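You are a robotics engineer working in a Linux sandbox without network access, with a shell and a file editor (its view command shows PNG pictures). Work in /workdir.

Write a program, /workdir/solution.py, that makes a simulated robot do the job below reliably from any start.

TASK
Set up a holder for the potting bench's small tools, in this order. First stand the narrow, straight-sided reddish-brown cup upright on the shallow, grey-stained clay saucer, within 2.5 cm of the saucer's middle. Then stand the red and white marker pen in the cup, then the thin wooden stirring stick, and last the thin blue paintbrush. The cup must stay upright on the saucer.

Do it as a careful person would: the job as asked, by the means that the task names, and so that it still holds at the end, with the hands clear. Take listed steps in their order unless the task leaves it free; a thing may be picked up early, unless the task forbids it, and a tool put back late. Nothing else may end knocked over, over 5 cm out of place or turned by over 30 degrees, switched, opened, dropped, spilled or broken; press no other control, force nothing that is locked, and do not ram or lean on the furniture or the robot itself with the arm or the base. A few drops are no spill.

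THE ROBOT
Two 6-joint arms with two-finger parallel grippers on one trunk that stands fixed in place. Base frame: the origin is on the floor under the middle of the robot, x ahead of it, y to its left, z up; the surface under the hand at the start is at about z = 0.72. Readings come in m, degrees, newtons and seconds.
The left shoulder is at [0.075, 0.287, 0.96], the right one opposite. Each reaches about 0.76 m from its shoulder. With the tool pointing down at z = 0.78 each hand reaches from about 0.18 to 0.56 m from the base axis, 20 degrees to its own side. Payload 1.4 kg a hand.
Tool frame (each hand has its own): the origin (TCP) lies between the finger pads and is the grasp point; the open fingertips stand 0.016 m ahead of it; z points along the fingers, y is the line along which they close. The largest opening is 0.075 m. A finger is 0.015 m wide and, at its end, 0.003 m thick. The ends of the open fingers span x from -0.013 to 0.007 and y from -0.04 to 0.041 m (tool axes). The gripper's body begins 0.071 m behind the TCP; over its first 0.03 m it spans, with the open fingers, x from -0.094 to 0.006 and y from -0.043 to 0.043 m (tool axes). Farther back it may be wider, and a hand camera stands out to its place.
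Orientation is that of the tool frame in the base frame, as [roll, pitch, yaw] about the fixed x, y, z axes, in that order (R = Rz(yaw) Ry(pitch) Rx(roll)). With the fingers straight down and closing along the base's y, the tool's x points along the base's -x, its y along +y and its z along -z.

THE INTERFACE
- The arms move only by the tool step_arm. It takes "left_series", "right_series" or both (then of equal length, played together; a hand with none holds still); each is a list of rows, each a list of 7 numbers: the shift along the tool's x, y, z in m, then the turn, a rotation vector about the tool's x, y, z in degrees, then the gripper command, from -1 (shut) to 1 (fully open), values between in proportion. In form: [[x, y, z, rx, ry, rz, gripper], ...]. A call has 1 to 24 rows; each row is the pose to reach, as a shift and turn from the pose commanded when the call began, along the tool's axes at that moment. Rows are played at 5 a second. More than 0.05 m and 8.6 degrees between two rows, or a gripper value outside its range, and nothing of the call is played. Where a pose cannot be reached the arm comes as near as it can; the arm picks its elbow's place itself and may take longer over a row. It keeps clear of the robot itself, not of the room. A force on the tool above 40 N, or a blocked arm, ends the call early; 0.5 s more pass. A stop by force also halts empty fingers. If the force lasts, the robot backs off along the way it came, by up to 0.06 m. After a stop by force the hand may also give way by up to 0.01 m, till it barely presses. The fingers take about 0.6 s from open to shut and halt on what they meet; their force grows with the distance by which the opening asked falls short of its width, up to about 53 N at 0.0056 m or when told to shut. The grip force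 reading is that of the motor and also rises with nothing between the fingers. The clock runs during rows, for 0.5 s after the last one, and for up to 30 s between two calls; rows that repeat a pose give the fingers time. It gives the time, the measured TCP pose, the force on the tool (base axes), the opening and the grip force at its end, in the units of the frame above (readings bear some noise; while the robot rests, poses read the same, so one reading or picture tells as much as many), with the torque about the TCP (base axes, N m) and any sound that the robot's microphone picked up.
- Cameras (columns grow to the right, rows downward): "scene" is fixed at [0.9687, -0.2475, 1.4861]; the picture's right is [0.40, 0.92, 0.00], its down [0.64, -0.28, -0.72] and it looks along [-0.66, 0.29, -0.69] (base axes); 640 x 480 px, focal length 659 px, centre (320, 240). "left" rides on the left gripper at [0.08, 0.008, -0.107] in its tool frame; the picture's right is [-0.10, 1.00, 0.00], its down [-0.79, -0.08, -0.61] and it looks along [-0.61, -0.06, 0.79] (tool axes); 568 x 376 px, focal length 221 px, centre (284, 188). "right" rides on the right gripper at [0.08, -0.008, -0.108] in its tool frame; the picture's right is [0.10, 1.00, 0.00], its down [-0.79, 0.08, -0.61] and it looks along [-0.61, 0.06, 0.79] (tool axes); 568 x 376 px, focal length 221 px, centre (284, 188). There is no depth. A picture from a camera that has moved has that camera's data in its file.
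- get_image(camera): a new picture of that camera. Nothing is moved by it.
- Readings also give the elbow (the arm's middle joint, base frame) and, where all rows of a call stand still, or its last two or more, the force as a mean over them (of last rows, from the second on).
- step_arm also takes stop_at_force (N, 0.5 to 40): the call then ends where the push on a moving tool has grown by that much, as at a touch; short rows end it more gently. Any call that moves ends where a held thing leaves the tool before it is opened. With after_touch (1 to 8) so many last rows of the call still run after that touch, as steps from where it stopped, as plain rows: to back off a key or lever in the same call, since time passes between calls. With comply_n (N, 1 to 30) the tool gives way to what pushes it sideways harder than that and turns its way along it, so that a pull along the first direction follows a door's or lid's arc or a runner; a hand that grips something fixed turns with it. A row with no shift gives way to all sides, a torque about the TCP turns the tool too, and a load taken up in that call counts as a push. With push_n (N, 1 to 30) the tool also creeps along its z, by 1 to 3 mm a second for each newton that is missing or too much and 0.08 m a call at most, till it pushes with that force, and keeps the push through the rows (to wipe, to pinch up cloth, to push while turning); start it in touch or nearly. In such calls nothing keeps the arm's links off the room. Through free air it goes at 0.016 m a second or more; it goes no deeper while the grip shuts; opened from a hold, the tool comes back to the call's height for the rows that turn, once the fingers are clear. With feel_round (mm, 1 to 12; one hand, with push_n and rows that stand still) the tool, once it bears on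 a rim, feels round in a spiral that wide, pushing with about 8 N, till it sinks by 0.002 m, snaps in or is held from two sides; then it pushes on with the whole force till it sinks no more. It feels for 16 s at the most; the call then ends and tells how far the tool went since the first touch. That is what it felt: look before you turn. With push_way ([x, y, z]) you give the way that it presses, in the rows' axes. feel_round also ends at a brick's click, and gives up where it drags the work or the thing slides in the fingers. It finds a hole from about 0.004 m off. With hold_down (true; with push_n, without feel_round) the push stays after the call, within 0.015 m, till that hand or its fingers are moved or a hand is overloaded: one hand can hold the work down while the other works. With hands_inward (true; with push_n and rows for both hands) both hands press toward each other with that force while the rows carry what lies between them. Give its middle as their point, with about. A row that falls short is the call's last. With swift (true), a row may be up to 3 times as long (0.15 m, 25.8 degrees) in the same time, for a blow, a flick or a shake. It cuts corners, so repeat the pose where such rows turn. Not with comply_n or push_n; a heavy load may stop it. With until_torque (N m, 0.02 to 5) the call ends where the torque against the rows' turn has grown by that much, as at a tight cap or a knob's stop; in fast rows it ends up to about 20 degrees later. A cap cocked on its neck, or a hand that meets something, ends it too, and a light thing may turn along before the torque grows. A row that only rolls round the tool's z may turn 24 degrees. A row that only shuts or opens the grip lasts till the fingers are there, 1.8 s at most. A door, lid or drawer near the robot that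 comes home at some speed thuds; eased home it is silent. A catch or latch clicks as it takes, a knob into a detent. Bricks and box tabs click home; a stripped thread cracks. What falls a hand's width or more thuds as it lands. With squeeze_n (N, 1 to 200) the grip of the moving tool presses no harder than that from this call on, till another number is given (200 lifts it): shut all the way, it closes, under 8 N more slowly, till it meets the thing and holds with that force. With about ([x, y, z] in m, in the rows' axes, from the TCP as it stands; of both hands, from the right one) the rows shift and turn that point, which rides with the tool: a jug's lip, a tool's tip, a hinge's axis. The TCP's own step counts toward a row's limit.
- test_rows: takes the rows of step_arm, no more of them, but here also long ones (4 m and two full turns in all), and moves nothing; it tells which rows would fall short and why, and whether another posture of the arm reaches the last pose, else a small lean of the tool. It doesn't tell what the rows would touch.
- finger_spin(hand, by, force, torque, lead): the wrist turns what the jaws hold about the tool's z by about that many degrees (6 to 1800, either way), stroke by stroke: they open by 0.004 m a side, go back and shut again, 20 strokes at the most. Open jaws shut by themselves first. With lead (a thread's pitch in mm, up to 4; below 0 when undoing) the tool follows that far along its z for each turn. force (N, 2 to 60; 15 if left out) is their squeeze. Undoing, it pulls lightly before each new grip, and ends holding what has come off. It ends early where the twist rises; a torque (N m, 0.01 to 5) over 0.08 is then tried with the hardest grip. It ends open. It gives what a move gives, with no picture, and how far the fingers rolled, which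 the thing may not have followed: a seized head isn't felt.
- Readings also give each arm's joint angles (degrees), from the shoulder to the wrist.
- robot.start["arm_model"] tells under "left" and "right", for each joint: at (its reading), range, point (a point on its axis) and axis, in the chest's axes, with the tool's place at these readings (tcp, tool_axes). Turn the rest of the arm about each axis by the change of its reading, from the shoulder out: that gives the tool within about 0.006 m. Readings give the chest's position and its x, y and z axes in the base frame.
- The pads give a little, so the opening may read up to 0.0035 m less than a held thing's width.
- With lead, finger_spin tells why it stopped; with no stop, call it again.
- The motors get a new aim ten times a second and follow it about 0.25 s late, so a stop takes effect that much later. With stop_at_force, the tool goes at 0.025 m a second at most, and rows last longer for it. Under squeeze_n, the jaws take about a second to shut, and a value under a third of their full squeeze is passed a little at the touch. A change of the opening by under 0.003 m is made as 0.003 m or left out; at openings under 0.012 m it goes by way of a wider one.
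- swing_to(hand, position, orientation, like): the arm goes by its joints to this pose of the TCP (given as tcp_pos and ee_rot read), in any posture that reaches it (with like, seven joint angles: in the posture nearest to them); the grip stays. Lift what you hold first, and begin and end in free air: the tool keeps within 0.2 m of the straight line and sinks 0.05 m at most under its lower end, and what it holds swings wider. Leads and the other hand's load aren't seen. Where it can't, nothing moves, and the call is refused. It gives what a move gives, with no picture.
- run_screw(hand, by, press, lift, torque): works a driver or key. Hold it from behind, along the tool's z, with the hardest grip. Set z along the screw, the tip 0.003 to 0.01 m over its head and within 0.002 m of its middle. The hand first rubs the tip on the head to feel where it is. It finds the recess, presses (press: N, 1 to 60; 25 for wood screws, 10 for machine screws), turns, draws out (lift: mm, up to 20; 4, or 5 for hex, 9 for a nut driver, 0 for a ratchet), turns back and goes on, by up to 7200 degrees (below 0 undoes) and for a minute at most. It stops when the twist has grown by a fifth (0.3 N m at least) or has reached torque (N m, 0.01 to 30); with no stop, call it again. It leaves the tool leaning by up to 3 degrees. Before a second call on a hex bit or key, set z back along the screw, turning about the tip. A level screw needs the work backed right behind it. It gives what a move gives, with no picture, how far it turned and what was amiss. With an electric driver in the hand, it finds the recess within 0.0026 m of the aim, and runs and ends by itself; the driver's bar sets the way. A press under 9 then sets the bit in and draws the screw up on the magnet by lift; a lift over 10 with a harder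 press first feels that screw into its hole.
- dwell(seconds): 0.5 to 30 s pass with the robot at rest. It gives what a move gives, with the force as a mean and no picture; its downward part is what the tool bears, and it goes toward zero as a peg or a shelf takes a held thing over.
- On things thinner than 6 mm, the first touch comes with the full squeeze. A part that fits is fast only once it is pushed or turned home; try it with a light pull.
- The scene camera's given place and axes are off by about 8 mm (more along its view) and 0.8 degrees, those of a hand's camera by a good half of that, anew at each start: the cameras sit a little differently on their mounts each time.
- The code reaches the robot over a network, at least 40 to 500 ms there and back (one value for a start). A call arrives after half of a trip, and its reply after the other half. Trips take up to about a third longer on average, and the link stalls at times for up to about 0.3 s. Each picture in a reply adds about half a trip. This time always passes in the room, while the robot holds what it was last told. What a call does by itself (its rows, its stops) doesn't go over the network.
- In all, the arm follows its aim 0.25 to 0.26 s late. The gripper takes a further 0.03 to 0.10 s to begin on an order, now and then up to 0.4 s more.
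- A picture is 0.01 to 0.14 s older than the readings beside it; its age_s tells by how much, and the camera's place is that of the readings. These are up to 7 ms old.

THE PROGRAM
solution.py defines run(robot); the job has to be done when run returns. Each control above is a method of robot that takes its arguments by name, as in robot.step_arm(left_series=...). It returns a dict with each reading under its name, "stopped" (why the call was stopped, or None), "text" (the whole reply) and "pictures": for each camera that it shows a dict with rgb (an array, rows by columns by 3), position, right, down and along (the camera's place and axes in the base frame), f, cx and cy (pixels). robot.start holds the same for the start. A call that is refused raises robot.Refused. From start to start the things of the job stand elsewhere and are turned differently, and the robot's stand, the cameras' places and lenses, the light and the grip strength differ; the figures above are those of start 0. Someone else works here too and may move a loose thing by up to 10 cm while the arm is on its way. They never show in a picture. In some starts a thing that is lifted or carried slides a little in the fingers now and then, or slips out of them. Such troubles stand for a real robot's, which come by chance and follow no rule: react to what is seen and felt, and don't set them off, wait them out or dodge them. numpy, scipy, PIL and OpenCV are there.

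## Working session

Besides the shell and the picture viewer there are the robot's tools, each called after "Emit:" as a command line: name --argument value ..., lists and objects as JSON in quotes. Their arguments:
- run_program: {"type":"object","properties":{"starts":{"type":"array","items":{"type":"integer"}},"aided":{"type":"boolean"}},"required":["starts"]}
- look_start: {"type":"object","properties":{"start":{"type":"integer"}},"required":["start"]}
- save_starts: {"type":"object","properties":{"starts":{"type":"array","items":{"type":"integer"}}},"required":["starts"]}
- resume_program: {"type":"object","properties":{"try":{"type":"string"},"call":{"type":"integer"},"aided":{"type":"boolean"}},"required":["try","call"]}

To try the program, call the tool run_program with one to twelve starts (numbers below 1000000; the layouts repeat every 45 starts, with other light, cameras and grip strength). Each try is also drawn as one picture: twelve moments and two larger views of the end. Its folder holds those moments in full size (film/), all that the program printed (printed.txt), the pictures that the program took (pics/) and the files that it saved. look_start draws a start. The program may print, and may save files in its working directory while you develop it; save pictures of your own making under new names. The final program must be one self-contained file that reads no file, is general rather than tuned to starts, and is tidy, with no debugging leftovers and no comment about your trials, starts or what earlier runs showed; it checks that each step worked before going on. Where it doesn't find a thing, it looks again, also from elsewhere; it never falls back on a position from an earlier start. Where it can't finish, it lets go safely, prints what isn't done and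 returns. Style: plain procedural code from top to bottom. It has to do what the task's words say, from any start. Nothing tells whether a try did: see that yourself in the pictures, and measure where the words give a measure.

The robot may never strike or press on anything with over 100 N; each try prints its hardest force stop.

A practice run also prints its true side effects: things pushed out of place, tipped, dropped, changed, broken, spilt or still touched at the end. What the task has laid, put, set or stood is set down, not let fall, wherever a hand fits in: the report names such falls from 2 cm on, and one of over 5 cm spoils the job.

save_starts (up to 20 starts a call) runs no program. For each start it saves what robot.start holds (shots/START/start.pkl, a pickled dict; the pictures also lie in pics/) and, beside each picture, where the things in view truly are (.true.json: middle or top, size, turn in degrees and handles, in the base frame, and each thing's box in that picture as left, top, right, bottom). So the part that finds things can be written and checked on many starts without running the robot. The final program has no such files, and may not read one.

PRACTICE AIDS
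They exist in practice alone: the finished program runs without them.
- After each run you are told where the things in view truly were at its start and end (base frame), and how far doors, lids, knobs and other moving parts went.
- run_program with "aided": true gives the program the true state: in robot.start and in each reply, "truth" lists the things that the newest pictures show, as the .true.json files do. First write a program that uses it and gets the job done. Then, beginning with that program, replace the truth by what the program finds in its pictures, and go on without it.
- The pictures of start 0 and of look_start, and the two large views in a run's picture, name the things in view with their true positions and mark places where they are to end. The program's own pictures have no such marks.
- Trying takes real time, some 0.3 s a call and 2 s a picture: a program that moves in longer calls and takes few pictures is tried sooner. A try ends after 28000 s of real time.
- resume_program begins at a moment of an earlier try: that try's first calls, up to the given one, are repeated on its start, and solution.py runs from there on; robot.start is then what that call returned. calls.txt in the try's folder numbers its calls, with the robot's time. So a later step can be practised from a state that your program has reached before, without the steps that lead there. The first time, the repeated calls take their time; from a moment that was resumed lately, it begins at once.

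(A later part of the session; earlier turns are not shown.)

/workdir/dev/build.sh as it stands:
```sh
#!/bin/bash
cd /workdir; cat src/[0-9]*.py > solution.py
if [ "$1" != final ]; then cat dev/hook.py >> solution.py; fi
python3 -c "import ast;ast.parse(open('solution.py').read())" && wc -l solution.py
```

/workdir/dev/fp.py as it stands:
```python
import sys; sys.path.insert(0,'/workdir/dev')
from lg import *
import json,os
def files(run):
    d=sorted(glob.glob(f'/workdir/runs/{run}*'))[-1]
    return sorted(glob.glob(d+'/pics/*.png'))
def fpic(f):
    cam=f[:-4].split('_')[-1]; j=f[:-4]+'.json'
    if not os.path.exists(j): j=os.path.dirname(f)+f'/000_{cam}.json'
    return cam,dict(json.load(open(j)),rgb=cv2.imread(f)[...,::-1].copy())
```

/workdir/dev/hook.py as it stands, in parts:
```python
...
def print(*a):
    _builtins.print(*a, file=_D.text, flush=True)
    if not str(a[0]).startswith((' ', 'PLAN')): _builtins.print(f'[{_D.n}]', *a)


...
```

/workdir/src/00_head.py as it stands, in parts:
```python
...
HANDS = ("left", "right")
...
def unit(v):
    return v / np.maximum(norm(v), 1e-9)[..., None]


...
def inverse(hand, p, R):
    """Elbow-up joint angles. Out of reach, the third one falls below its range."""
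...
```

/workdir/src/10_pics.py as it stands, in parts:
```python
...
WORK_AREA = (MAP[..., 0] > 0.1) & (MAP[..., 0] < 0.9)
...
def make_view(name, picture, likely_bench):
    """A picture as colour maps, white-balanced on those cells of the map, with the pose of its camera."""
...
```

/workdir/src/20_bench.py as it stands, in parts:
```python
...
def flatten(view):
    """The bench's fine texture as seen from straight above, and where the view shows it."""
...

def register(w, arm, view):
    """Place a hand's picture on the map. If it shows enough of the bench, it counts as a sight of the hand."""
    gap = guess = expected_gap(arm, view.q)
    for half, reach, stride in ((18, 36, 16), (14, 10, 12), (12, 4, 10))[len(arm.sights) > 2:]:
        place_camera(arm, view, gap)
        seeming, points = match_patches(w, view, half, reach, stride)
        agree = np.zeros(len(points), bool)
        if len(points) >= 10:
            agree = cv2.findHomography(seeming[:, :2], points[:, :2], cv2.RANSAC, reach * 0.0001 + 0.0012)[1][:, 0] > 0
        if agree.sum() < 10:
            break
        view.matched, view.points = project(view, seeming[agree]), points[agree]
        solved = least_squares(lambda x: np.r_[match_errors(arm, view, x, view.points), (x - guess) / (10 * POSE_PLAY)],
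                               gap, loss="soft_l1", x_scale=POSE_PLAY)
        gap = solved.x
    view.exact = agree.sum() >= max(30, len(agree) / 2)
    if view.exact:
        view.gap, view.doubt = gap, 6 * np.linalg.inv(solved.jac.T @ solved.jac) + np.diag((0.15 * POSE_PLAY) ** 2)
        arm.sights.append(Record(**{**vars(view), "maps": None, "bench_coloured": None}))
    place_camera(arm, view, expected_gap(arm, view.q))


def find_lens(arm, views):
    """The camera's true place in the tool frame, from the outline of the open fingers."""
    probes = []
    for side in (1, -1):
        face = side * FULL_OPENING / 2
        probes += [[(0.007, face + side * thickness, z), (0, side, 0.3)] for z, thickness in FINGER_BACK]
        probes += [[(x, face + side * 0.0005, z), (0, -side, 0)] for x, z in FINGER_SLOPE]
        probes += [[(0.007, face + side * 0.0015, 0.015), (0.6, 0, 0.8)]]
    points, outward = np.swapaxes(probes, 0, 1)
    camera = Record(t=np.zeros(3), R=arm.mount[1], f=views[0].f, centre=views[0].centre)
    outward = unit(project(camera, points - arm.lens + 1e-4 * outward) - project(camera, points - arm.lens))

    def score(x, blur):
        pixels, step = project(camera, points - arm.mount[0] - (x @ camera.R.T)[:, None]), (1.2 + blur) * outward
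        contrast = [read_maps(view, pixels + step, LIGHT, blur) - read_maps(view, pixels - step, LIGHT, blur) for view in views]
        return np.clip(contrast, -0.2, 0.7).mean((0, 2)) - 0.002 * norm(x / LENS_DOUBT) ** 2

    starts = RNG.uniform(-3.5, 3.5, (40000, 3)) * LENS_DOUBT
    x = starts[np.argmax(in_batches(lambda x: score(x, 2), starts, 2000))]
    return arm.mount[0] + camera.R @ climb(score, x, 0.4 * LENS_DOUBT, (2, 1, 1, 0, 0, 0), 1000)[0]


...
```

```bash
cd /workdir && cat > dev/t_reach.py <<'E'
import sys; sys.path.insert(0,'/workdir/dev')
from fp import *
import core, time, inspect
src=open('/workdir/src/20_bench.py').read()
body=src[src.index('def register('):src.index('def find_lens(')]
def variant(first):
    g=dict(vars(core)); exec(body.replace('(18, 36, 16)',str(first)),g); return g['register']
V={k:variant(k) for k in ((18,36,16),(14,64,12),(16,72,14))}
cv2.setNumThreads(1)
for run in sys.argv[1:]:
    F=files(run)
    P=[(os.path.basename(f),)+fpic(f) for f in F[:17]]
    scene=make_view('scene',[p for n,c,p in P if c=='scene'][1],WORK_AREA)
    w=Record(map=flatten(scene))
    hv=[]
    for n,c,p in P[4:]:
        if c=='scene': break
        hv.append((c,make_view(c,p,WORK_AREA&w.map.seen)))
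    orig=[(v.t.copy(),v.R.copy()) for c,v in hv]
    out=[]
    for k,reg in V.items():
        arms={}
        for hand,sg in zip(HANDS,(1,-1)):
            a=unit(np.array([-0.61,-0.06*sg,0.79])); r=unit(np.array([-0.10*sg,1,0])); r=unit(r-a*(r@a))
            m=(np.array([0.08,0.008*sg,-0.107]),np.stack([r,np.cross(a,r),a],1))
            arms[hand]=Record(hand=hand,mount=m,lens=m[0],sights=[])
        s='';t=time.time()
        for (c,v),(t0,R0) in zip(hv,orig):
            a=arms[c]; R=R0@a.mount[1].T; v.q=inverse(c,t0-R@a.mount[0],R)
            reg(w,a,v); s+=f" {c[0]}{len(v.points) if v.exact else '-'}"
        print(run,k,s,f'{time.time()-t:.1f}s',flush=True)
E
(python3 dev/t_reach.py $(ls runs | grep -E '^013|^014_start47') > tmp/r1.txt 2>&1 &) ; python3 dev/t_reach.py $(ls runs | grep -E '^015|^014_start48') > tmp/r2.txt 2>&1; sleep 20; cat tmp/r1.txt tmp/r2.txt
```

```text
013_start450 (18, 36, 16)  l691 l619 l455 l363 l211 l440 r440 r302 r420 r389 r228 r376 4.5s
013_start450 (14, 64, 12)  l687 l619 l453 l363 l211 l440 r440 r302 r420 r372 r225 r376 4.9s
013_start450 (16, 72, 14)  l693 l619 l453 l363 l211 l440 r440 r302 r420 r389 r228 r376 4.8s
013_start451 (18, 36, 16)  l578 l365 l842 l496 l349 l421 r1026 r703 r672 r491 r278 r646 5.4s
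013_start451 (14, 64, 12)  l588 l365 l847 l496 l350 l430 r1022 r703 r672 r491 r278 r645 6.1s
013_start451 (16, 72, 14)  l578 l365 l847 l497 l349 l422 r1023 r702 r672 r491 r278 r645 6.3s
013_start452 (18, 36, 16)  l622 l519 l515 l349 l119 l295 r542 r423 r673 r663 r618 r459 5.2s
013_start452 (14, 64, 12)  l626 l520 l522 l349 l120 l318 r542 r423 r651 r662 r617 r457 5.7s
013_start452 (16, 72, 14)  l624 l521 l523 l349 l120 l318 r542 r423 r670 r663 r618 r460 5.7s
013_start466 (18, 36, 16)  l1191 l898 l626 l537 l377 l852 r731 r303 r806 r473 r318 r463 5.9s
013_start466 (14, 64, 12)  l1190 l899 l631 l537 l377 l853 r735 r303 r807 r473 r318 r462 6.7s
013_start466 (16, 72, 14)  l1191 l899 l629 l537 l377 l855 r728 r303 r807 r473 r318 r463 6.6s
013_start468 (18, 36, 16)  l859 l736 l664 l406 l152 l482 r747 r505 r700 r801 r645 r657 5.7s
013_start468 (14, 64, 12)  l859 l736 l664 l406 l152 l483 r747 r505 r700 r801 r645 r657 6.3s
013_start468 (16, 72, 14)  l862 l736 l664 l406 l152 l482 r747 r505 r700 r801 r645 r657 6.2s
013_start471 (18, 36, 16)  l923 l563 l657 l531 l314 l482 r554 r390 r904 r543 r459 r476 5.5s
013_start471 (14, 64, 12)  l918 l563 l657 l533 l314 l470 r554 r390 r905 r543 r459 r476 6.5s
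013_start471 (16, 72, 14)  l923 l564 l657 l531 l314 l483 r554 r390 r904 r543 r459 r476 6.5s
013_start472 (18, 36, 16)  l947 l647 l470 l517 l330 l608 r493 r303 r688 r544 r325 r428 5.2s
013_start472 (14, 64, 12)  l947 l647 l469 l517 l330 l608 r493 r303 r688 r544 r325 r428 5.8s
013_start472 (16, 72, 14)  l947 l647 l471 l518 l329 l604 r493 r303 r688 r544 r325 r428 5.7s
013_start474 (18, 36, 16)  l854 l773 l592 l433 l276 l499 r684 r420 r871 r647 r532 r572 5.9s
013_start474 (14, 64, 12)  l858 l775 l594 l433 l276 l497 r684 r418 r862 r647 r532 r572 6.7s
013_start474 (16, 72, 14)  l860 l775 l592 l433 l276 l525 r685 r418 r868 r647 r532 r572 6.7s
014_start475 (18, 36, 16)  l592 l416 l382 l242 l240 l402 r389 r316 r525 r400 r187 r298 4.0s
014_start475 (14, 64, 12)  l592 l416 l379 l242 l240 l402 r389 r317 r527 r400 r187 r298 4.5s
014_start475 (16, 72, 14)  l592 l416 l379 l242 l240 l402 r389 r316 r527 r400 r187 r297 4.4s
014_start476 (18, 36, 16)  l530 l633 l555 l353 l220 l437 r658 r397 r821 r713 r503 r579 5.1s
014_start476 (14, 64, 12)  l535 l634 l550 l353 l219 l436 r658 r397 r820 r713 r503 r577 5.7s
014_start476 (16, 72, 14)  l533 l634 l555 l353 l219 l436 r659 r397 r820 r713 r503 r579 5.6s
014_start478 (18, 36, 16)  l901 l566 l664 l384 l140 l445 r663 r435 r768 r725 r683 r601 5.3s
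014_start478 (14, 64, 12)  l895 l566 l662 l384 l140 l445 r663 r433 r768 r725 r683 r601 5.9s
014_start478 (16, 72, 14)  l896 l566 l663 l384 l140 l445 r663 r433 r769 r725 r683 r601 5.9s
014_start479 (18, 36, 16)  l733 l602 l435 l350 l241 l423 r457 r275 r562 r416 r185 r346 4.2s
014_start479 (14, 64, 12)  l733 l602 l435 l350 l241 l423 r458 r298 r562 r416 r185 r345 4.6s
014_start479 (16, 72, 14)  l733 l602 l435 l350 l241 l423 r457 r276 r562 r416 r185 r346 4.6s
014_start480 (18, 36, 16)  l1092 l701 l587 l491 l300 l585 r653 r363 r827 r646 r404 r469 5.4s
014_start480 (14, 64, 12)  l1092 l700 l587 l491 l300 l585 r655 r363 r826 r647 r404 r470 6.1s
014_start480 (16, 72, 14)  l1092 l701 l588 l491 l300 l585 r654 r363 r826 r646 r404 r469 5.9s
014_start482 (18, 36, 16)  l634 l654 l477 l283 l152 l382 r491 r470 r598 r588 r335 r434 4.9s
014_start482 (14, 64, 12)  l634 l654 l476 l283 l152 l382 r492 r470 r599 r588 r335 r434 5.5s
014_start482 (16, 72, 14)  l608 l653 l476 l284 l152 l382 r492 r470 r597 r588 r335 r434 5.8s
014_start485 (18, 36, 16)  l1149 l737 l570 l614 l392 l742 r578 r308 r721 r546 r350 r476 5.7s
014_start485 (14, 64, 12)  l1149 l737 l570 l614 l393 l742 r584 r308 r722 r546 r350 r475 6.3s
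014_start485 (16, 72, 14)  l1149 l737 l568 l614 l393 l742 r576 r308 r722 r546 r350 r478 6.3s
014_start486 (18, 36, 16)  l683 l526 l471 l242 l151 l357 r537 r438 r566 r590 r457 r510 4.8s
014_start486 (14, 64, 12)  l683 l526 l471 l242 l151 l357 r537 r438 r566 r590 r457 r510 5.3s
014_start486 (16, 72, 14)  l685 l529 l470 l242 l151 l357 r537 r438 r565 r590 r457 r510 5.3s
015_start487 (18, 36, 16)  l- l- l- l- l- l- r173 r204 r416 r411 r420 r307 2.5s
015_start487 (14, 64, 12)  l291 l433 l136 l- l- l224 r173 r204 r413 r397 r420 r307 3.6s
015_start487 (16, 72, 14)  l262 l433 l136 l- l- l216 r173 r204 r417 r411 r420 r307 3.7s
015_start488 (18, 36, 16)  l822 l451 l481 l383 l270 l424 r442 r282 r694 r557 r378 r403 5.0s
015_start488 (14, 64, 12)  l818 l449 l481 l383 l269 l424 r440 r278 r696 r557 r379 r392 5.3s
015_start488 (16, 72, 14)  l816 l451 l481 l383 l270 l424 r442 r277 r696 r557 r379 r392 5.5s
015_start489 (18, 36, 16)  l1165 l773 l856 l511 l356 l621 r694 r465 r977 r775 r619 r551 6.8s
015_start489 (14, 64, 12)  l1168 l770 l854 l511 l356 l623 r652 r468 r886 r771 r621 r457 7.7s
015_start489 (16, 72, 14)  l1167 l773 l859 l511 l356 l621 r647 r467 r976 r771 r619 r460 7.5s
015_start490 (18, 36, 16)  l926 l628 l485 l447 l334 l559 r523 r377 r699 r510 r267 r420 5.3s
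015_start490 (14, 64, 12)  l926 l627 l472 l447 l334 l559 r527 r377 r699 r510 r267 r420 6.1s
015_start490 (16, 72, 14)  l926 l629 l485 l447 l334 l559 r527 r377 r700 r510 r266 r420 5.9s
015_start491 (18, 36, 16)  l583 l622 l678 l287 l125 l322 r719 r495 r877 r756 r631 r594 5.6s
015_start491 (14, 64, 12)  l593 l621 l677 l287 l125 l330 r720 r496 r877 r755 r631 r594 5.9s
015_start491 (16, 72, 14)  l592 l621 l675 l287 l125 l330 r719 r495 r879 r756 r631 r594 6.0s
015_start492 (18, 36, 16)  l874 l541 l436 l347 l348 l429 r659 r357 r926 r645 r438 r529 5.3s
015_start492 (14, 64, 12)  l874 l539 l462 l345 l348 l393 r669 r357 r927 r645 r438 r530 6.0s
015_start492 (16, 72, 14)  l873 l540 l458 l342 l348 l394 r669 r357 r927 r645 r438 r529 6.1s
015_start493 (18, 36, 16)  l862 l717 l282 l385 l332 l595 r561 r342 r558 r557 r228 r401 4.8s
015_start493 (14, 64, 12)  l862 l717 l284 l385 l332 l595 r557 r341 r557 r557 r229 r400 5.2s
015_start493 (16, 72, 14)  l863 l718 l282 l385 l332 l596 r551 r341 r556 r557 r229 r401 5.3s
015_start494 (18, 36, 16)  l754 l563 l650 l313 l154 l477 r753 r413 r742 r748 r599 r601 5.1s
015_start494 (14, 64, 12)  l755 l563 l650 l313 l154 l477 r753 r413 r742 r748 r599 r601 5.7s
015_start494 (16, 72, 14)  l755 l563 l650 l313 l154 l477 r753 r413 r741 r748 r599 r601 5.6s
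```

```bash
cd /workdir && sed -i 's/((18, 36, 16), (14, 10, 12), (12, 4, 10))/((16, 72, 14), (14, 10, 12), (12, 4, 10))/' src/20_bench.py && dev/build.sh final && diff solution.py tmp/final_v1.py; cp solution.py tmp/final_v2.py; python3 -c "
for s in (532,577,622,541,545,543,544,546): print(s, s%45)
print(sorted({s%45 for s in [450,451,452,466,468,471,472,474,475,476,478,479,480,482,485,486,487,488,489,490,491,492,493,494]}))"
```

```text
1425 solution.py
336c336
<     for half, reach, stride in ((16, 72, 14), (14, 10, 12), (12, 4, 10))[len(arm.sights) > 2:]:
---
>     for half, reach, stride in ((18, 36, 16), (14, 10, 12), (12, 4, 10))[len(arm.sights) > 2:]:
532 37
577 37
622 37
541 1
545 5
543 3
544 4
546 6
[0, 1, 2, 16, 18, 21, 22, 24, 25, 26, 28, 29, 30, 32, 35, 36, 37, 38, 39, 40, 41, 42, 43, 44]
```

Emit:
run_program --starts '[532,577,622,543,544,545,546,547]' --aided false

```text
start 532: the program ran to its end; ended at 689 s after 245 calls; force stops 0; side effects: none; picture: runs/016_start532/film.png
truly, at the start (base frame, m): stick cup middle [0.506, -0.55, 0.76], turned 115.0 degrees; clay saucer middle [0.462, -0.278, 0.73], turned 163.0 degrees; marker pen middle [0.277, -0.373, 0.729], turned 66.0 degrees; stirring stick middle [0.58, -0.29, 0.724], turned -180.0 degrees; art brush middle [0.236, -0.153, 0.725], turned -159.0 degrees; rubber stamp middle [0.185, -0.46, 0.759], turned 171.0 degrees; dial middle [0.185, -0.59, 0.768], turned to 0.0 degrees (shut 0.0, open 355.0); kitchen timer middle [0.185, -0.59, 0.737], turned -180.0 degrees; ink pad middle [0.06, -0.51, 0.728], turned -180.0 degrees; desk fan vanes middle [0.126, -0.821, 0.985], turned to 0.0 degrees (shut 0.0, open 180.0)
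truly, at the end (base frame, m): stick cup middle [0.465, -0.276, 0.765], turned -130.0 degrees; clay saucer middle [0.462, -0.278, 0.73], turned 163.0 degrees; marker pen middle [0.466, -0.29, 0.795], turned -86.0 degrees; stirring stick middle [0.454, -0.297, 0.812], turned -162.0 degrees; art brush middle [0.44, -0.253, 0.83], turned 152.0 degrees; rubber stamp middle [0.185, -0.46, 0.759], turned 171.0 degrees; ink pad middle [0.06, -0.51, 0.728], turned -180.0 degrees; dial middle [0.185, -0.59, 0.768], turned to 0.0 degrees (shut 0.0, open 355.0); kitchen timer middle [0.185, -0.59, 0.737], turned -180.0 degrees
truly, parts that move: dial turns from 0 (shut) to 355 (open) degrees: 0 at the start, 0 to 0 on the way, 0 at the end; desk fan vanes turns from 0 (shut) to 180 (open) degrees: 0 at the start, 0 to 0 on the way, 0 at the end; bench scale tare button slides from 0 (shut) to 2 (open) mm: -0 at the start, -0 to -0 on the way, -0 at the end; thermostat dial turns from 0 (shut) to 180 (open) degrees: 0 at the start, 0 to 0 on the way, 0 at the end; printer power key slides from 0 (shut) to 4 (open) mm: -0 at the start, -0 to -0 on the way, -0 at the end; propagator vent slides from 0 (shut) to 45 (open) mm: 0 at the start, 0 to 0 on the way, 0 at the end; printer print key slides from 0 (shut) to 4 (open) mm: -0 at the start, -0 to -0 on the way, -0 at the end
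Interrupted: the marker has moved.
The cup stands on the saucer with the three tools in it.

start 577: the program ran to its end; ended at 675 s after 286 calls; force stops 0; side effects: none; picture: runs/016_start577/film.png
truly, at the start (base frame, m): stick cup middle [0.506, -0.55, 0.76], turned 115.0 degrees; clay saucer middle [0.462, -0.278, 0.73], turned 163.0 degrees; marker pen middle [0.277, -0.373, 0.729], turned 66.0 degrees; stirring stick middle [0.58, -0.29, 0.724], turned -180.0 degrees; art brush middle [0.236, -0.153, 0.725], turned -159.0 degrees; dial middle [0.185, -0.59, 0.768], turned to 0.0 degrees (shut 0.0, open 355.0); rubber stamp middle [0.185, -0.46, 0.759], turned 171.0 degrees; kitchen timer middle [0.185, -0.59, 0.737], turned -180.0 degrees; desk fan vanes middle [0.126, -0.821, 0.985], turned to 0.0 degrees (shut 0.0, open 180.0); ink pad middle [0.06, -0.51, 0.728], turned -180.0 degrees; desk fan middle [0.085, -0.831, 0.919], turned 104.0 degrees; desk fan speed dial middle [0.153, -0.814, 0.767], turned to 0.0 degrees (shut 0.0, open 120.0); index card middle [-0.095, -0.475, 0.721], turned -173.0 degrees
truly, at the end (base frame, m): stick cup middle [0.462, -0.281, 0.765], turned -116.0 degrees; clay saucer middle [0.462, -0.278, 0.73], turned 163.0 degrees; marker pen middle [0.465, -0.292, 0.794], turned 131.0 degrees; stirring stick middle [0.481, -0.295, 0.811], turned 37.0 degrees; art brush middle [0.491, -0.295, 0.832], turned -53.0 degrees; rubber stamp middle [0.183, -0.459, 0.759], turned 171.0 degrees; ink pad middle [0.06, -0.51, 0.728], turned -180.0 degrees; dial middle [0.185, -0.59, 0.768], turned to 0.0 degrees (shut 0.0, open 355.0); kitchen timer middle [0.185, -0.59, 0.737], turned -180.0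 degrees; index card middle [-0.095, -0.475, 0.721], turned -173.0 degrees
truly, parts that move: dial turns from 0 (shut) to 355 (open) degrees: 0 at the start, 0 to 0 on the way, 0 at the end; desk fan vanes turns from 0 (shut) to 180 (open) degrees: 0 at the start, 0 to 0 on the way, 0 at the end; desk fan speed dial turns from 0 (shut) to 120 (open) degrees: 0 at the start, 0 to 0 on the way, 0 at the end; bench scale tare button slides from 0 (shut) to 2 (open) mm: -0 at the start, -0 to -0 on the way, -0 at the end; thermostat dial turns from 0 (shut) to 180 (open) degrees: 0 at the start, 0 to 0 on the way, 0 at the end; printer power key slides from 0 (shut) to 4 (open) mm: -0 at the start, -0 to -0 on the way, -0 at the end; propagator vent slides from 0 (shut) to 45 (open) mm: 0 at the start, 0 to 0 on the way, 0 at the end; plant mister trigger turns from 0 (shut) to 20 (open) degrees: -0 at the start, -0 to -0 on the way, -0 at the end
Interrupted: the right arm stopped: stopped in row 8 (right hand): the held thing left the tool; the commanded pose is now the measured one.
Interrupted: the brush is not to be seen where it should be.
The cup stands on the saucer with the three tools in it.

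start 622: the program ran to its end; ended at 699 s after 291 calls; force stops 0; side effects: none; picture: runs/016_start622/film.png
truly, at the start (base frame, m): stick cup middle [0.506, -0.55, 0.76], turned 115.0 degrees; clay saucer middle [0.462, -0.278, 0.73], turned 163.0 degrees; marker pen middle [0.277, -0.373, 0.729], turned 66.0 degrees; stirring stick middle [0.58, -0.29, 0.724], turned 180.0 degrees; art brush middle [0.236, -0.153, 0.725], turned -159.0 degrees; dial middle [0.185, -0.59, 0.768], turned to 0.0 degrees (shut 0.0, open 355.0); rubber stamp middle [0.185, -0.46, 0.759], turned 171.0 degrees; kitchen timer middle [0.185, -0.59, 0.737], turned 180.0 degrees; ink pad middle [0.06, -0.51, 0.728], turned 180.0 degrees; desk fan vanes middle [0.125, -0.821, 0.985], turned to 0.0 degrees (shut 0.0, open 180.0); desk fan middle [0.085, -0.831, 0.919], turned 104.0 degrees; desk fan speed dial middle [0.153, -0.814, 0.767], turned to 0.0 degrees (shut 0.0, open 120.0); index card middle [-0.095, -0.475, 0.721], turned -173.0 degrees; mixing beaker middle [-0.15, -0.65, 0.775], turned 180.0 degrees
truly, at the end (base frame, m): stick cup middle [0.464, -0.274, 0.765], turned 118.0 degrees; clay saucer middle [0.462, -0.278, 0.73], turned 163.0 degrees; marker pen middle [0.469, -0.287, 0.795], turned -90.0 degrees; stirring stick middle [0.456, -0.297, 0.811], turned -158.0 degrees; art brush middle [0.493, -0.288, 0.831], turned -42.0 degrees; rubber stamp middle [0.185, -0.46, 0.759], turned 171.0 degrees; ink pad middle [0.06, -0.51, 0.728], turned 180.0 degrees; dial middle [0.185, -0.59, 0.768], turned to 0.0 degrees (shut 0.0, open 355.0); kitchen timer middle [0.185, -0.59, 0.737], turned 180.0 degrees; index card middle [-0.095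, -0.475, 0.721], turned -173.0 degrees
truly, parts that move: dial turns from 0 (shut) to 355 (open) degrees: 0 at the start, 0 to 0 on the way, 0 at the end; desk fan vanes turns from 0 (shut) to 180 (open) degrees: 0 at the start, 0 to 0 on the way, 0 at the end; desk fan speed dial turns from 0 (shut) to 120 (open) degrees: 0 at the start, 0 to 0 on the way, 0 at the end; bench scale tare button slides from 0 (shut) to 2 (open) mm: -0 at the start, -0 to -0 on the way, -0 at the end; thermostat dial turns from 0 (shut) to 180 (open) degrees: 0 at the start, 0 to 0 on the way, 0 at the end; printer power key slides from 0 (shut) to 4 (open) mm: -0 at the start, -0 to -0 on the way, -0 at the end; propagator vent slides from 0 (shut) to 45 (open) mm: 0 at the start, 0 to 0 on the way, 0 at the end; plant mister trigger turns from 0 (shut) to 20 (open) degrees: -0 at the start, -0 to -0 on the way, -0 at the end
Interrupted: the cup is not to be seen where it should be.
Interrupted: the brush is not to be seen where it should be.
The cup stands on the saucer with the three tools in it.

start 543: the program ran to its end; ended at 781 s after 308 calls; force stops 0; side effects: none; picture: runs/016_start543/film.png
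truly, at the start (base frame, m): stick cup middle [0.622, 0.003, 0.76], turned -8.0 degrees; clay saucer middle [0.535, 0.178, 0.73], turned -44.0 degrees; marker pen middle [0.426, -0.056, 0.729], turned -15.0 degrees; stirring stick middle [0.615, 0.206, 0.724], turned -135.0 degrees; art brush middle [0.367, 0.186, 0.725], turned 55.0 degrees; index card middle [0.269, -0.403, 0.721], turned -128.0 degrees; mixing beaker middle [0.354, -0.566, 0.775], turned -135.0 degrees; sponge middle [0.156, -0.509, 0.736]; ink pad middle [0.403, -0.318, 0.728], turned -135.0 degrees; dial middle [0.548, -0.286, 0.768], turned to 0.0 degrees (shut 0.0, open 355.0); rubber stamp middle [0.456, -0.194, 0.759], turned -144.0 degrees; desk fan vanes middle [0.67, -0.492, 0.985], turned to 0.0 degrees (shut 0.0, open 180.0); kitchen timer middle [0.548, -0.286, 0.737], turned -135.0 degrees; desk fan middle [0.648, -0.527, 0.919], turned 149.0 degrees
truly, at the end (base frame, m): stick cup middle [0.537, 0.184, 0.765], turned 19.0 degrees; clay saucer middle [0.535, 0.178, 0.73], turned -44.0 degrees; marker pen middle [0.532, 0.178, 0.797], turned 74.0 degrees; stirring stick middle [0.56, 0.19, 0.81], turned -40.0 degrees; art brush middle [0.516, 0.21, 0.832], turned 155.0 degrees; index card middle [0.269, -0.403, 0.721], turned -128.0 degrees; ink pad middle [0.403, -0.318, 0.728], turned -135.0 degrees; sponge middle [0.156, -0.509, 0.736]; rubber stamp middle [0.456, -0.194, 0.759], turned -144.0 degrees; mixing beaker middle [0.354, -0.566, 0.775], turned -135.0 degrees; dial middle [0.548, -0.286, 0.768], turned to 0.0 degrees (shut 0.0, open 355.0); kitchen timer middle [0.548, -0.286, 0.737], turned -135.0 degrees
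truly, parts that move: dial turns from 0 (shut) to 355 (open) degrees: 0 at the start, 0 to 0 on the way, 0 at the end; desk fan vanes turns from 0 (shut) to 180 (open) degrees: 0 at the start, 0 to 0 on the way, 0 at the end; bench scale tare button slides from 0 (shut) to 2 (open) mm: -0 at the start, -0 to -0 on the way, -0 at the end; desk fan speed dial turns from 0 (shut) to 120 (open) degrees: 0 at the start, 0 to 0 on the way, 0 at the end; thermostat dial turns from 0 (shut) to 180 (open) degrees: 0 at the start, 0 to 0 on the way, 0 at the end
Interrupted: the left arm stopped: stopped in row 11 (left hand): the held thing left the tool; the commanded pose is now the measured one.
Interrupted: the stick has moved.
The cup stands on the saucer with the three tools in it.

start 544: the program ran to its end; ended at 430 s after 187 calls; force stops 0; side effects: none; picture: runs/016_start544/film.png
truly, at the start (base frame, m): stick cup middle [0.674, -0.109, 0.76], turned -109.0 degrees; clay saucer middle [0.53, 0.058, 0.73], turned 65.0 degrees; marker pen middle [0.359, -0.072, 0.729], turned 147.0 degrees; stirring stick middle [0.579, 0.17, 0.724], turned -135.0 degrees; art brush middle [0.307, 0.095, 0.725], turned 65.0 degrees; index card middle [0.233, -0.438, 0.721], turned -128.0 degrees; mixing beaker middle [0.318, -0.601, 0.775], turned -135.0 degrees; ink pad middle [0.368, -0.353, 0.728], turned -135.0 degrees; sponge middle [0.12, -0.544, 0.736]; dial middle [0.513, -0.322, 0.768], turned to 0.0 degrees (shut 0.0, open 355.0); rubber stamp middle [0.421, -0.23, 0.759], turned -144.0 degrees; kitchen timer middle [0.513, -0.322, 0.737], turned -135.0 degrees; desk fan middle [0.613, -0.563, 0.919], turned 149.0 degrees; desk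 fan speed dial middle [0.649, -0.503, 0.767], turned to 0.0 degrees (shut 0.0, open 120.0)
truly, at the end (base frame, m): stick cup middle [0.531, 0.061, 0.765], turned -89.0 degrees; clay saucer middle [0.53, 0.058, 0.73], turned 65.0 degrees; marker pen middle [0.542, 0.056, 0.796], turned 125.0 degrees; stirring stick middle [0.534, 0.085, 0.811], turned 138.0 degrees; art brush middle [0.497, 0.066, 0.828], turned 156.0 degrees; index card middle [0.233, -0.438, 0.721], turned -128.0 degrees; ink pad middle [0.368, -0.353, 0.728], turned -135.0 degrees; rubber stamp middle [0.421, -0.23, 0.759], turned -144.0 degrees; sponge middle [0.12, -0.544, 0.736]; dial middle [0.513, -0.322, 0.768], turned to 0.0 degrees (shut 0.0, open 355.0); mixing beaker middle [0.318, -0.601, 0.775], turned -135.0 degrees; kitchen timer middle [0.513, -0.322, 0.737], turned -135.0 degrees
truly, parts that move: dial turns from 0 (shut) to 355 (open) degrees: 0 at the start, 0 to 0 on the way, 0 at the end; desk fan speed dial turns from 0 (shut) to 120 (open) degrees: 0 at the start, 0 to 0 on the way, 0 at the end; bench scale tare button slides from 0 (shut) to 2 (open) mm: -0 at the start, -0 to -0 on the way, -0 at the end; desk fan vanes turns from 0 (shut) to 180 (open) degrees: 0 at the start, 0 to 0 on the way, 0 at the end; thermostat dial turns from 0 (shut) to 180 (open) degrees: 0 at the start, 0 to 0 on the way, 0 at the end; printer print key slides from 0 (shut) to 4 (open) mm: -0 at the start, -0 to -0 on the way, -0 at the end; propagator vent slides from 0 (shut) to 45 (open) mm: 0 at the start, 0 to 0 on the way, 0 at the end; printer power key slides from 0 (shut) to 4 (open) mm: -0 at the start, -0 to -0 on the way, -0 at the end
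The cup stands on the saucer with the three tools in it.

start 545: the program ran to its end; ended at 611 s after 265 calls; force stops 0; side effects: none; picture: runs/016_start545/film.png
truly, at the start (base frame, m): stick cup middle [0.644, 0.006, 0.76], turned -151.0 degrees; clay saucer middle [0.443, 0.056, 0.73], turned 61.0 degrees; marker pen middle [0.363, -0.209, 0.729], turned -90.0 degrees; stirring stick middle [0.39, 0.23, 0.724], turned -90.0 degrees; art brush middle [0.271, -0.055, 0.725], turned -101.0 degrees; rubber stamp middle [0.56, -0.165, 0.759], turned -99.0 degrees; bench scale tare button middle [0.564, 0.325, 0.739], slid to -0.0 (shut 0.0, open 0.002); ink pad middle [0.61, -0.29, 0.728], turned -90.0 degrees
truly, at the end (base frame, m): stick cup middle [0.443, 0.058, 0.765], turned -145.0 degrees; clay saucer middle [0.443, 0.056, 0.73], turned 61.0 degrees; marker pen middle [0.456, 0.057, 0.796], turned 150.0 degrees; stirring stick middle [0.459, 0.041, 0.811], turned -68.0 degrees; art brush middle [0.472, 0.075, 0.829], turned 9.0 degrees; bench scale tare button middle [0.564, 0.325, 0.739], slid to -0.0 (shut 0.0, open 0.002)
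truly, parts that move: bench scale tare button slides from 0 (shut) to 2 (open) mm: -0 at the start, -0 to -0 on the way, -0 at the end; dial turns from 0 (shut) to 355 (open) degrees: 0 at the start, 0 to 0 on the way, 0 at the end; desk fan vanes turns from 0 (shut) to 180 (open) degrees: 0 at the start, 0 to 0 on the way, 0 at the end; desk fan speed dial turns from 0 (shut) to 120 (open) degrees: 0 at the start, 0 to 0 on the way, 0 at the end; thermostat dial turns from 0 (shut) to 180 (open) degrees: 0 at the start, 0 to 0 on the way, 0 at the end; printer print key slides from 0 (shut) to 4 (open) mm: -0 at the start, -0 to -0 on the way, -0 at the end; printer power key slides from 0 (shut) to 4 (open) mm: -0 at the start, -0 to -0 on the way, -0 at the end
Interrupted: the right arm stopped: stopped in row 8 (right hand): the held thing left the tool; the commanded pose is now the measured one.
Interrupted: the cup has moved.
The cup stands on the saucer with the three tools in it.

start 546: the program ran to its end; ended at 701 s after 283 calls; force stops 0; side effects: none; picture: runs/016_start546/film.png
truly, at the start (base frame, m): stick cup middle [0.506, -0.206, 0.76], turned -106.0 degrees; clay saucer middle [0.489, 0.078, 0.73], turned 48.0 degrees; marker pen middle [0.401, -0.071, 0.729], turned 137.0 degrees; stirring stick middle [0.544, 0.135, 0.724], turned -135.0 degrees; art brush middle [0.226, -0.092, 0.725], turned -52.0 degrees; mixing beaker middle [0.283, -0.636, 0.775], turned -135.0 degrees; index card middle [0.198, -0.474, 0.721], turned -128.0 degrees; ink pad middle [0.332, -0.389, 0.728], turned -135.0 degrees; sponge middle [0.085, -0.58, 0.736]; desk fan vanes middle [0.599, -0.562, 0.985], turned to 0.0 degrees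 (shut 0.0, open 180.0); dial middle [0.477, -0.357, 0.768], turned to 0.0 degrees (shut 0.0, open 355.0); rubber stamp middle [0.385, -0.265, 0.759], turned -144.0 degrees; kitchen timer middle [0.477, -0.357, 0.737], turned -135.0 degrees; desk fan middle [0.577, -0.598, 0.919], turned 149.0 degrees
truly, at the end (base frame, m): stick cup middle [0.486, 0.08, 0.765], turned 26.0 degrees; clay saucer middle [0.489, 0.078, 0.73], turned 48.0 degrees; marker pen middle [0.495, 0.07, 0.794], turned -84.0 degrees; stirring stick middle [0.496, 0.101, 0.81], turned 159.0 degrees; art brush middle [0.459, 0.099, 0.827], turned 137.0 degrees; ink pad middle [0.332, -0.389, 0.728], turned -135.0 degrees; rubber stamp middle [0.385, -0.265, 0.759], turned -144.0 degrees; index card middle [0.198, -0.474, 0.721], turned -128.0 degrees; dial middle [0.477, -0.357, 0.768], turned to 0.0 degrees (shut 0.0, open 355.0); kitchen timer middle [0.477, -0.357, 0.737], turned -135.0 degrees; sponge middle [0.085, -0.58, 0.736]; mixing beaker middle [0.283, -0.636, 0.775], turned -135.0 degrees
truly, parts that move: desk fan vanes turns from 0 (shut) to 180 (open) degrees: 0 at the start, 0 to 0 on the way, 0 at the end; dial turns from 0 (shut) to 355 (open) degrees: 0 at the start, 0 to 0 on the way, 0 at the end; bench scale tare button slides from 0 (shut) to 2 (open) mm: -0 at the start, -0 to -0 on the way, -0 at the end; desk fan speed dial turns from 0 (shut) to 120 (open) degrees: 0 at the start, 0 to 0 on the way, 0 at the end; printer print key slides from 0 (shut) to 4 (open) mm: -0 at the start, -0 to -0 on the way, -0 at the end; thermostat dial turns from 0 (shut) to 180 (open) degrees: 0 at the start, 0 to 0 on the way, 0 at the end; printer power key slides from 0 (shut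) to 4 (open) mm: -0 at the start, -0 to -0 on the way, -0 at the end
Interrupted: the right arm stopped: stopped in row 10 (right hand): the held thing left the tool; the commanded pose is now the measured one.
Interrupted: the right arm stopped: stopped in row 10 (right hand): the held thing left the tool; the commanded pose is now the measured one.
The cup stands on the saucer with the three tools in it.

start 547: the program ran to its end; ended at 594 s after 242 calls; force stops 0; side effects: none; picture: runs/016_start547/film.png
truly, at the start (base frame, m): stick cup middle [0.614, -0.282, 0.76], turned 179.0 degrees; clay saucer middle [0.524, -0.071, 0.73], turned 146.0 degrees; marker pen middle [0.305, -0.279, 0.729], turned -174.0 degrees; stirring stick middle [0.579, 0.099, 0.724], turned -135.0 degrees; art brush middle [0.392, 0.016, 0.725], turned 27.0 degrees; index card middle [0.233, -0.509, 0.721], turned -128.0 degrees; sponge middle [0.12, -0.615, 0.736]; mixing beaker middle [0.318, -0.672, 0.775], turned -135.0 degrees; ink pad middle [0.368, -0.424, 0.728], turned -135.0 degrees; rubber stamp middle [0.421, -0.301, 0.759], turned -144.0 degrees; dial middle [0.513, -0.392, 0.768], turned to 0.0 degrees (shut 0.0, open 355.0); kitchen timer middle [0.513, -0.392, 0.737], turned -135.0 degrees
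truly, at the end (base frame, m): stick cup middle [0.522, -0.072, 0.765], turned -129.0 degrees; clay saucer middle [0.524, -0.071, 0.73], turned 146.0 degrees; marker pen middle [0.535, -0.078, 0.796], turned 160.0 degrees; stirring stick middle [0.503, -0.059, 0.813], turned -28.0 degrees; art brush middle [0.518, -0.106, 0.828], turned -83.0 degrees; ink pad middle [0.368, -0.424, 0.728], turned -135.0 degrees; rubber stamp middle [0.421, -0.301, 0.759], turned -144.0 degrees; index card middle [0.233, -0.509, 0.721], turned -128.0 degrees; dial middle [0.513, -0.392, 0.768], turned to 0.0 degrees (shut 0.0, open 355.0); kitchen timer middle [0.513, -0.392, 0.737], turned -135.0 degrees; sponge middle [0.12, -0.615, 0.736]
truly, parts that move: dial turns from 0 (shut) to 355 (open) degrees: 0 at the start, 0 to 0 on the way, 0 at the end; bench scale tare button slides from 0 (shut) to 2 (open) mm: -0 at the start, -0 to -0 on the way, -0 at the end; desk fan vanes turns from 0 (shut) to 180 (open) degrees: 0 at the start, 0 to 0 on the way, 0 at the end; desk fan speed dial turns from 0 (shut) to 120 (open) degrees: 0 at the start, 0 to 0 on the way, 0 at the end; printer print key slides from 0 (shut) to 4 (open) mm: -0 at the start, -0 to -0 on the way, -0 at the end; printer power key slides from 0 (shut) to 4 (open) mm: -0 at the start, -0 to -0 on the way, -0 at the end; thermostat dial turns from 0 (shut) to 180 (open) degrees: 0 at the start, 0 to 0 on the way, 0 at the end
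Interrupted: the marker is not to be seen where it should be.
Interrupted: the brush is not to be seen where it should be.
The cup stands on the saucer with the three tools in it.
```

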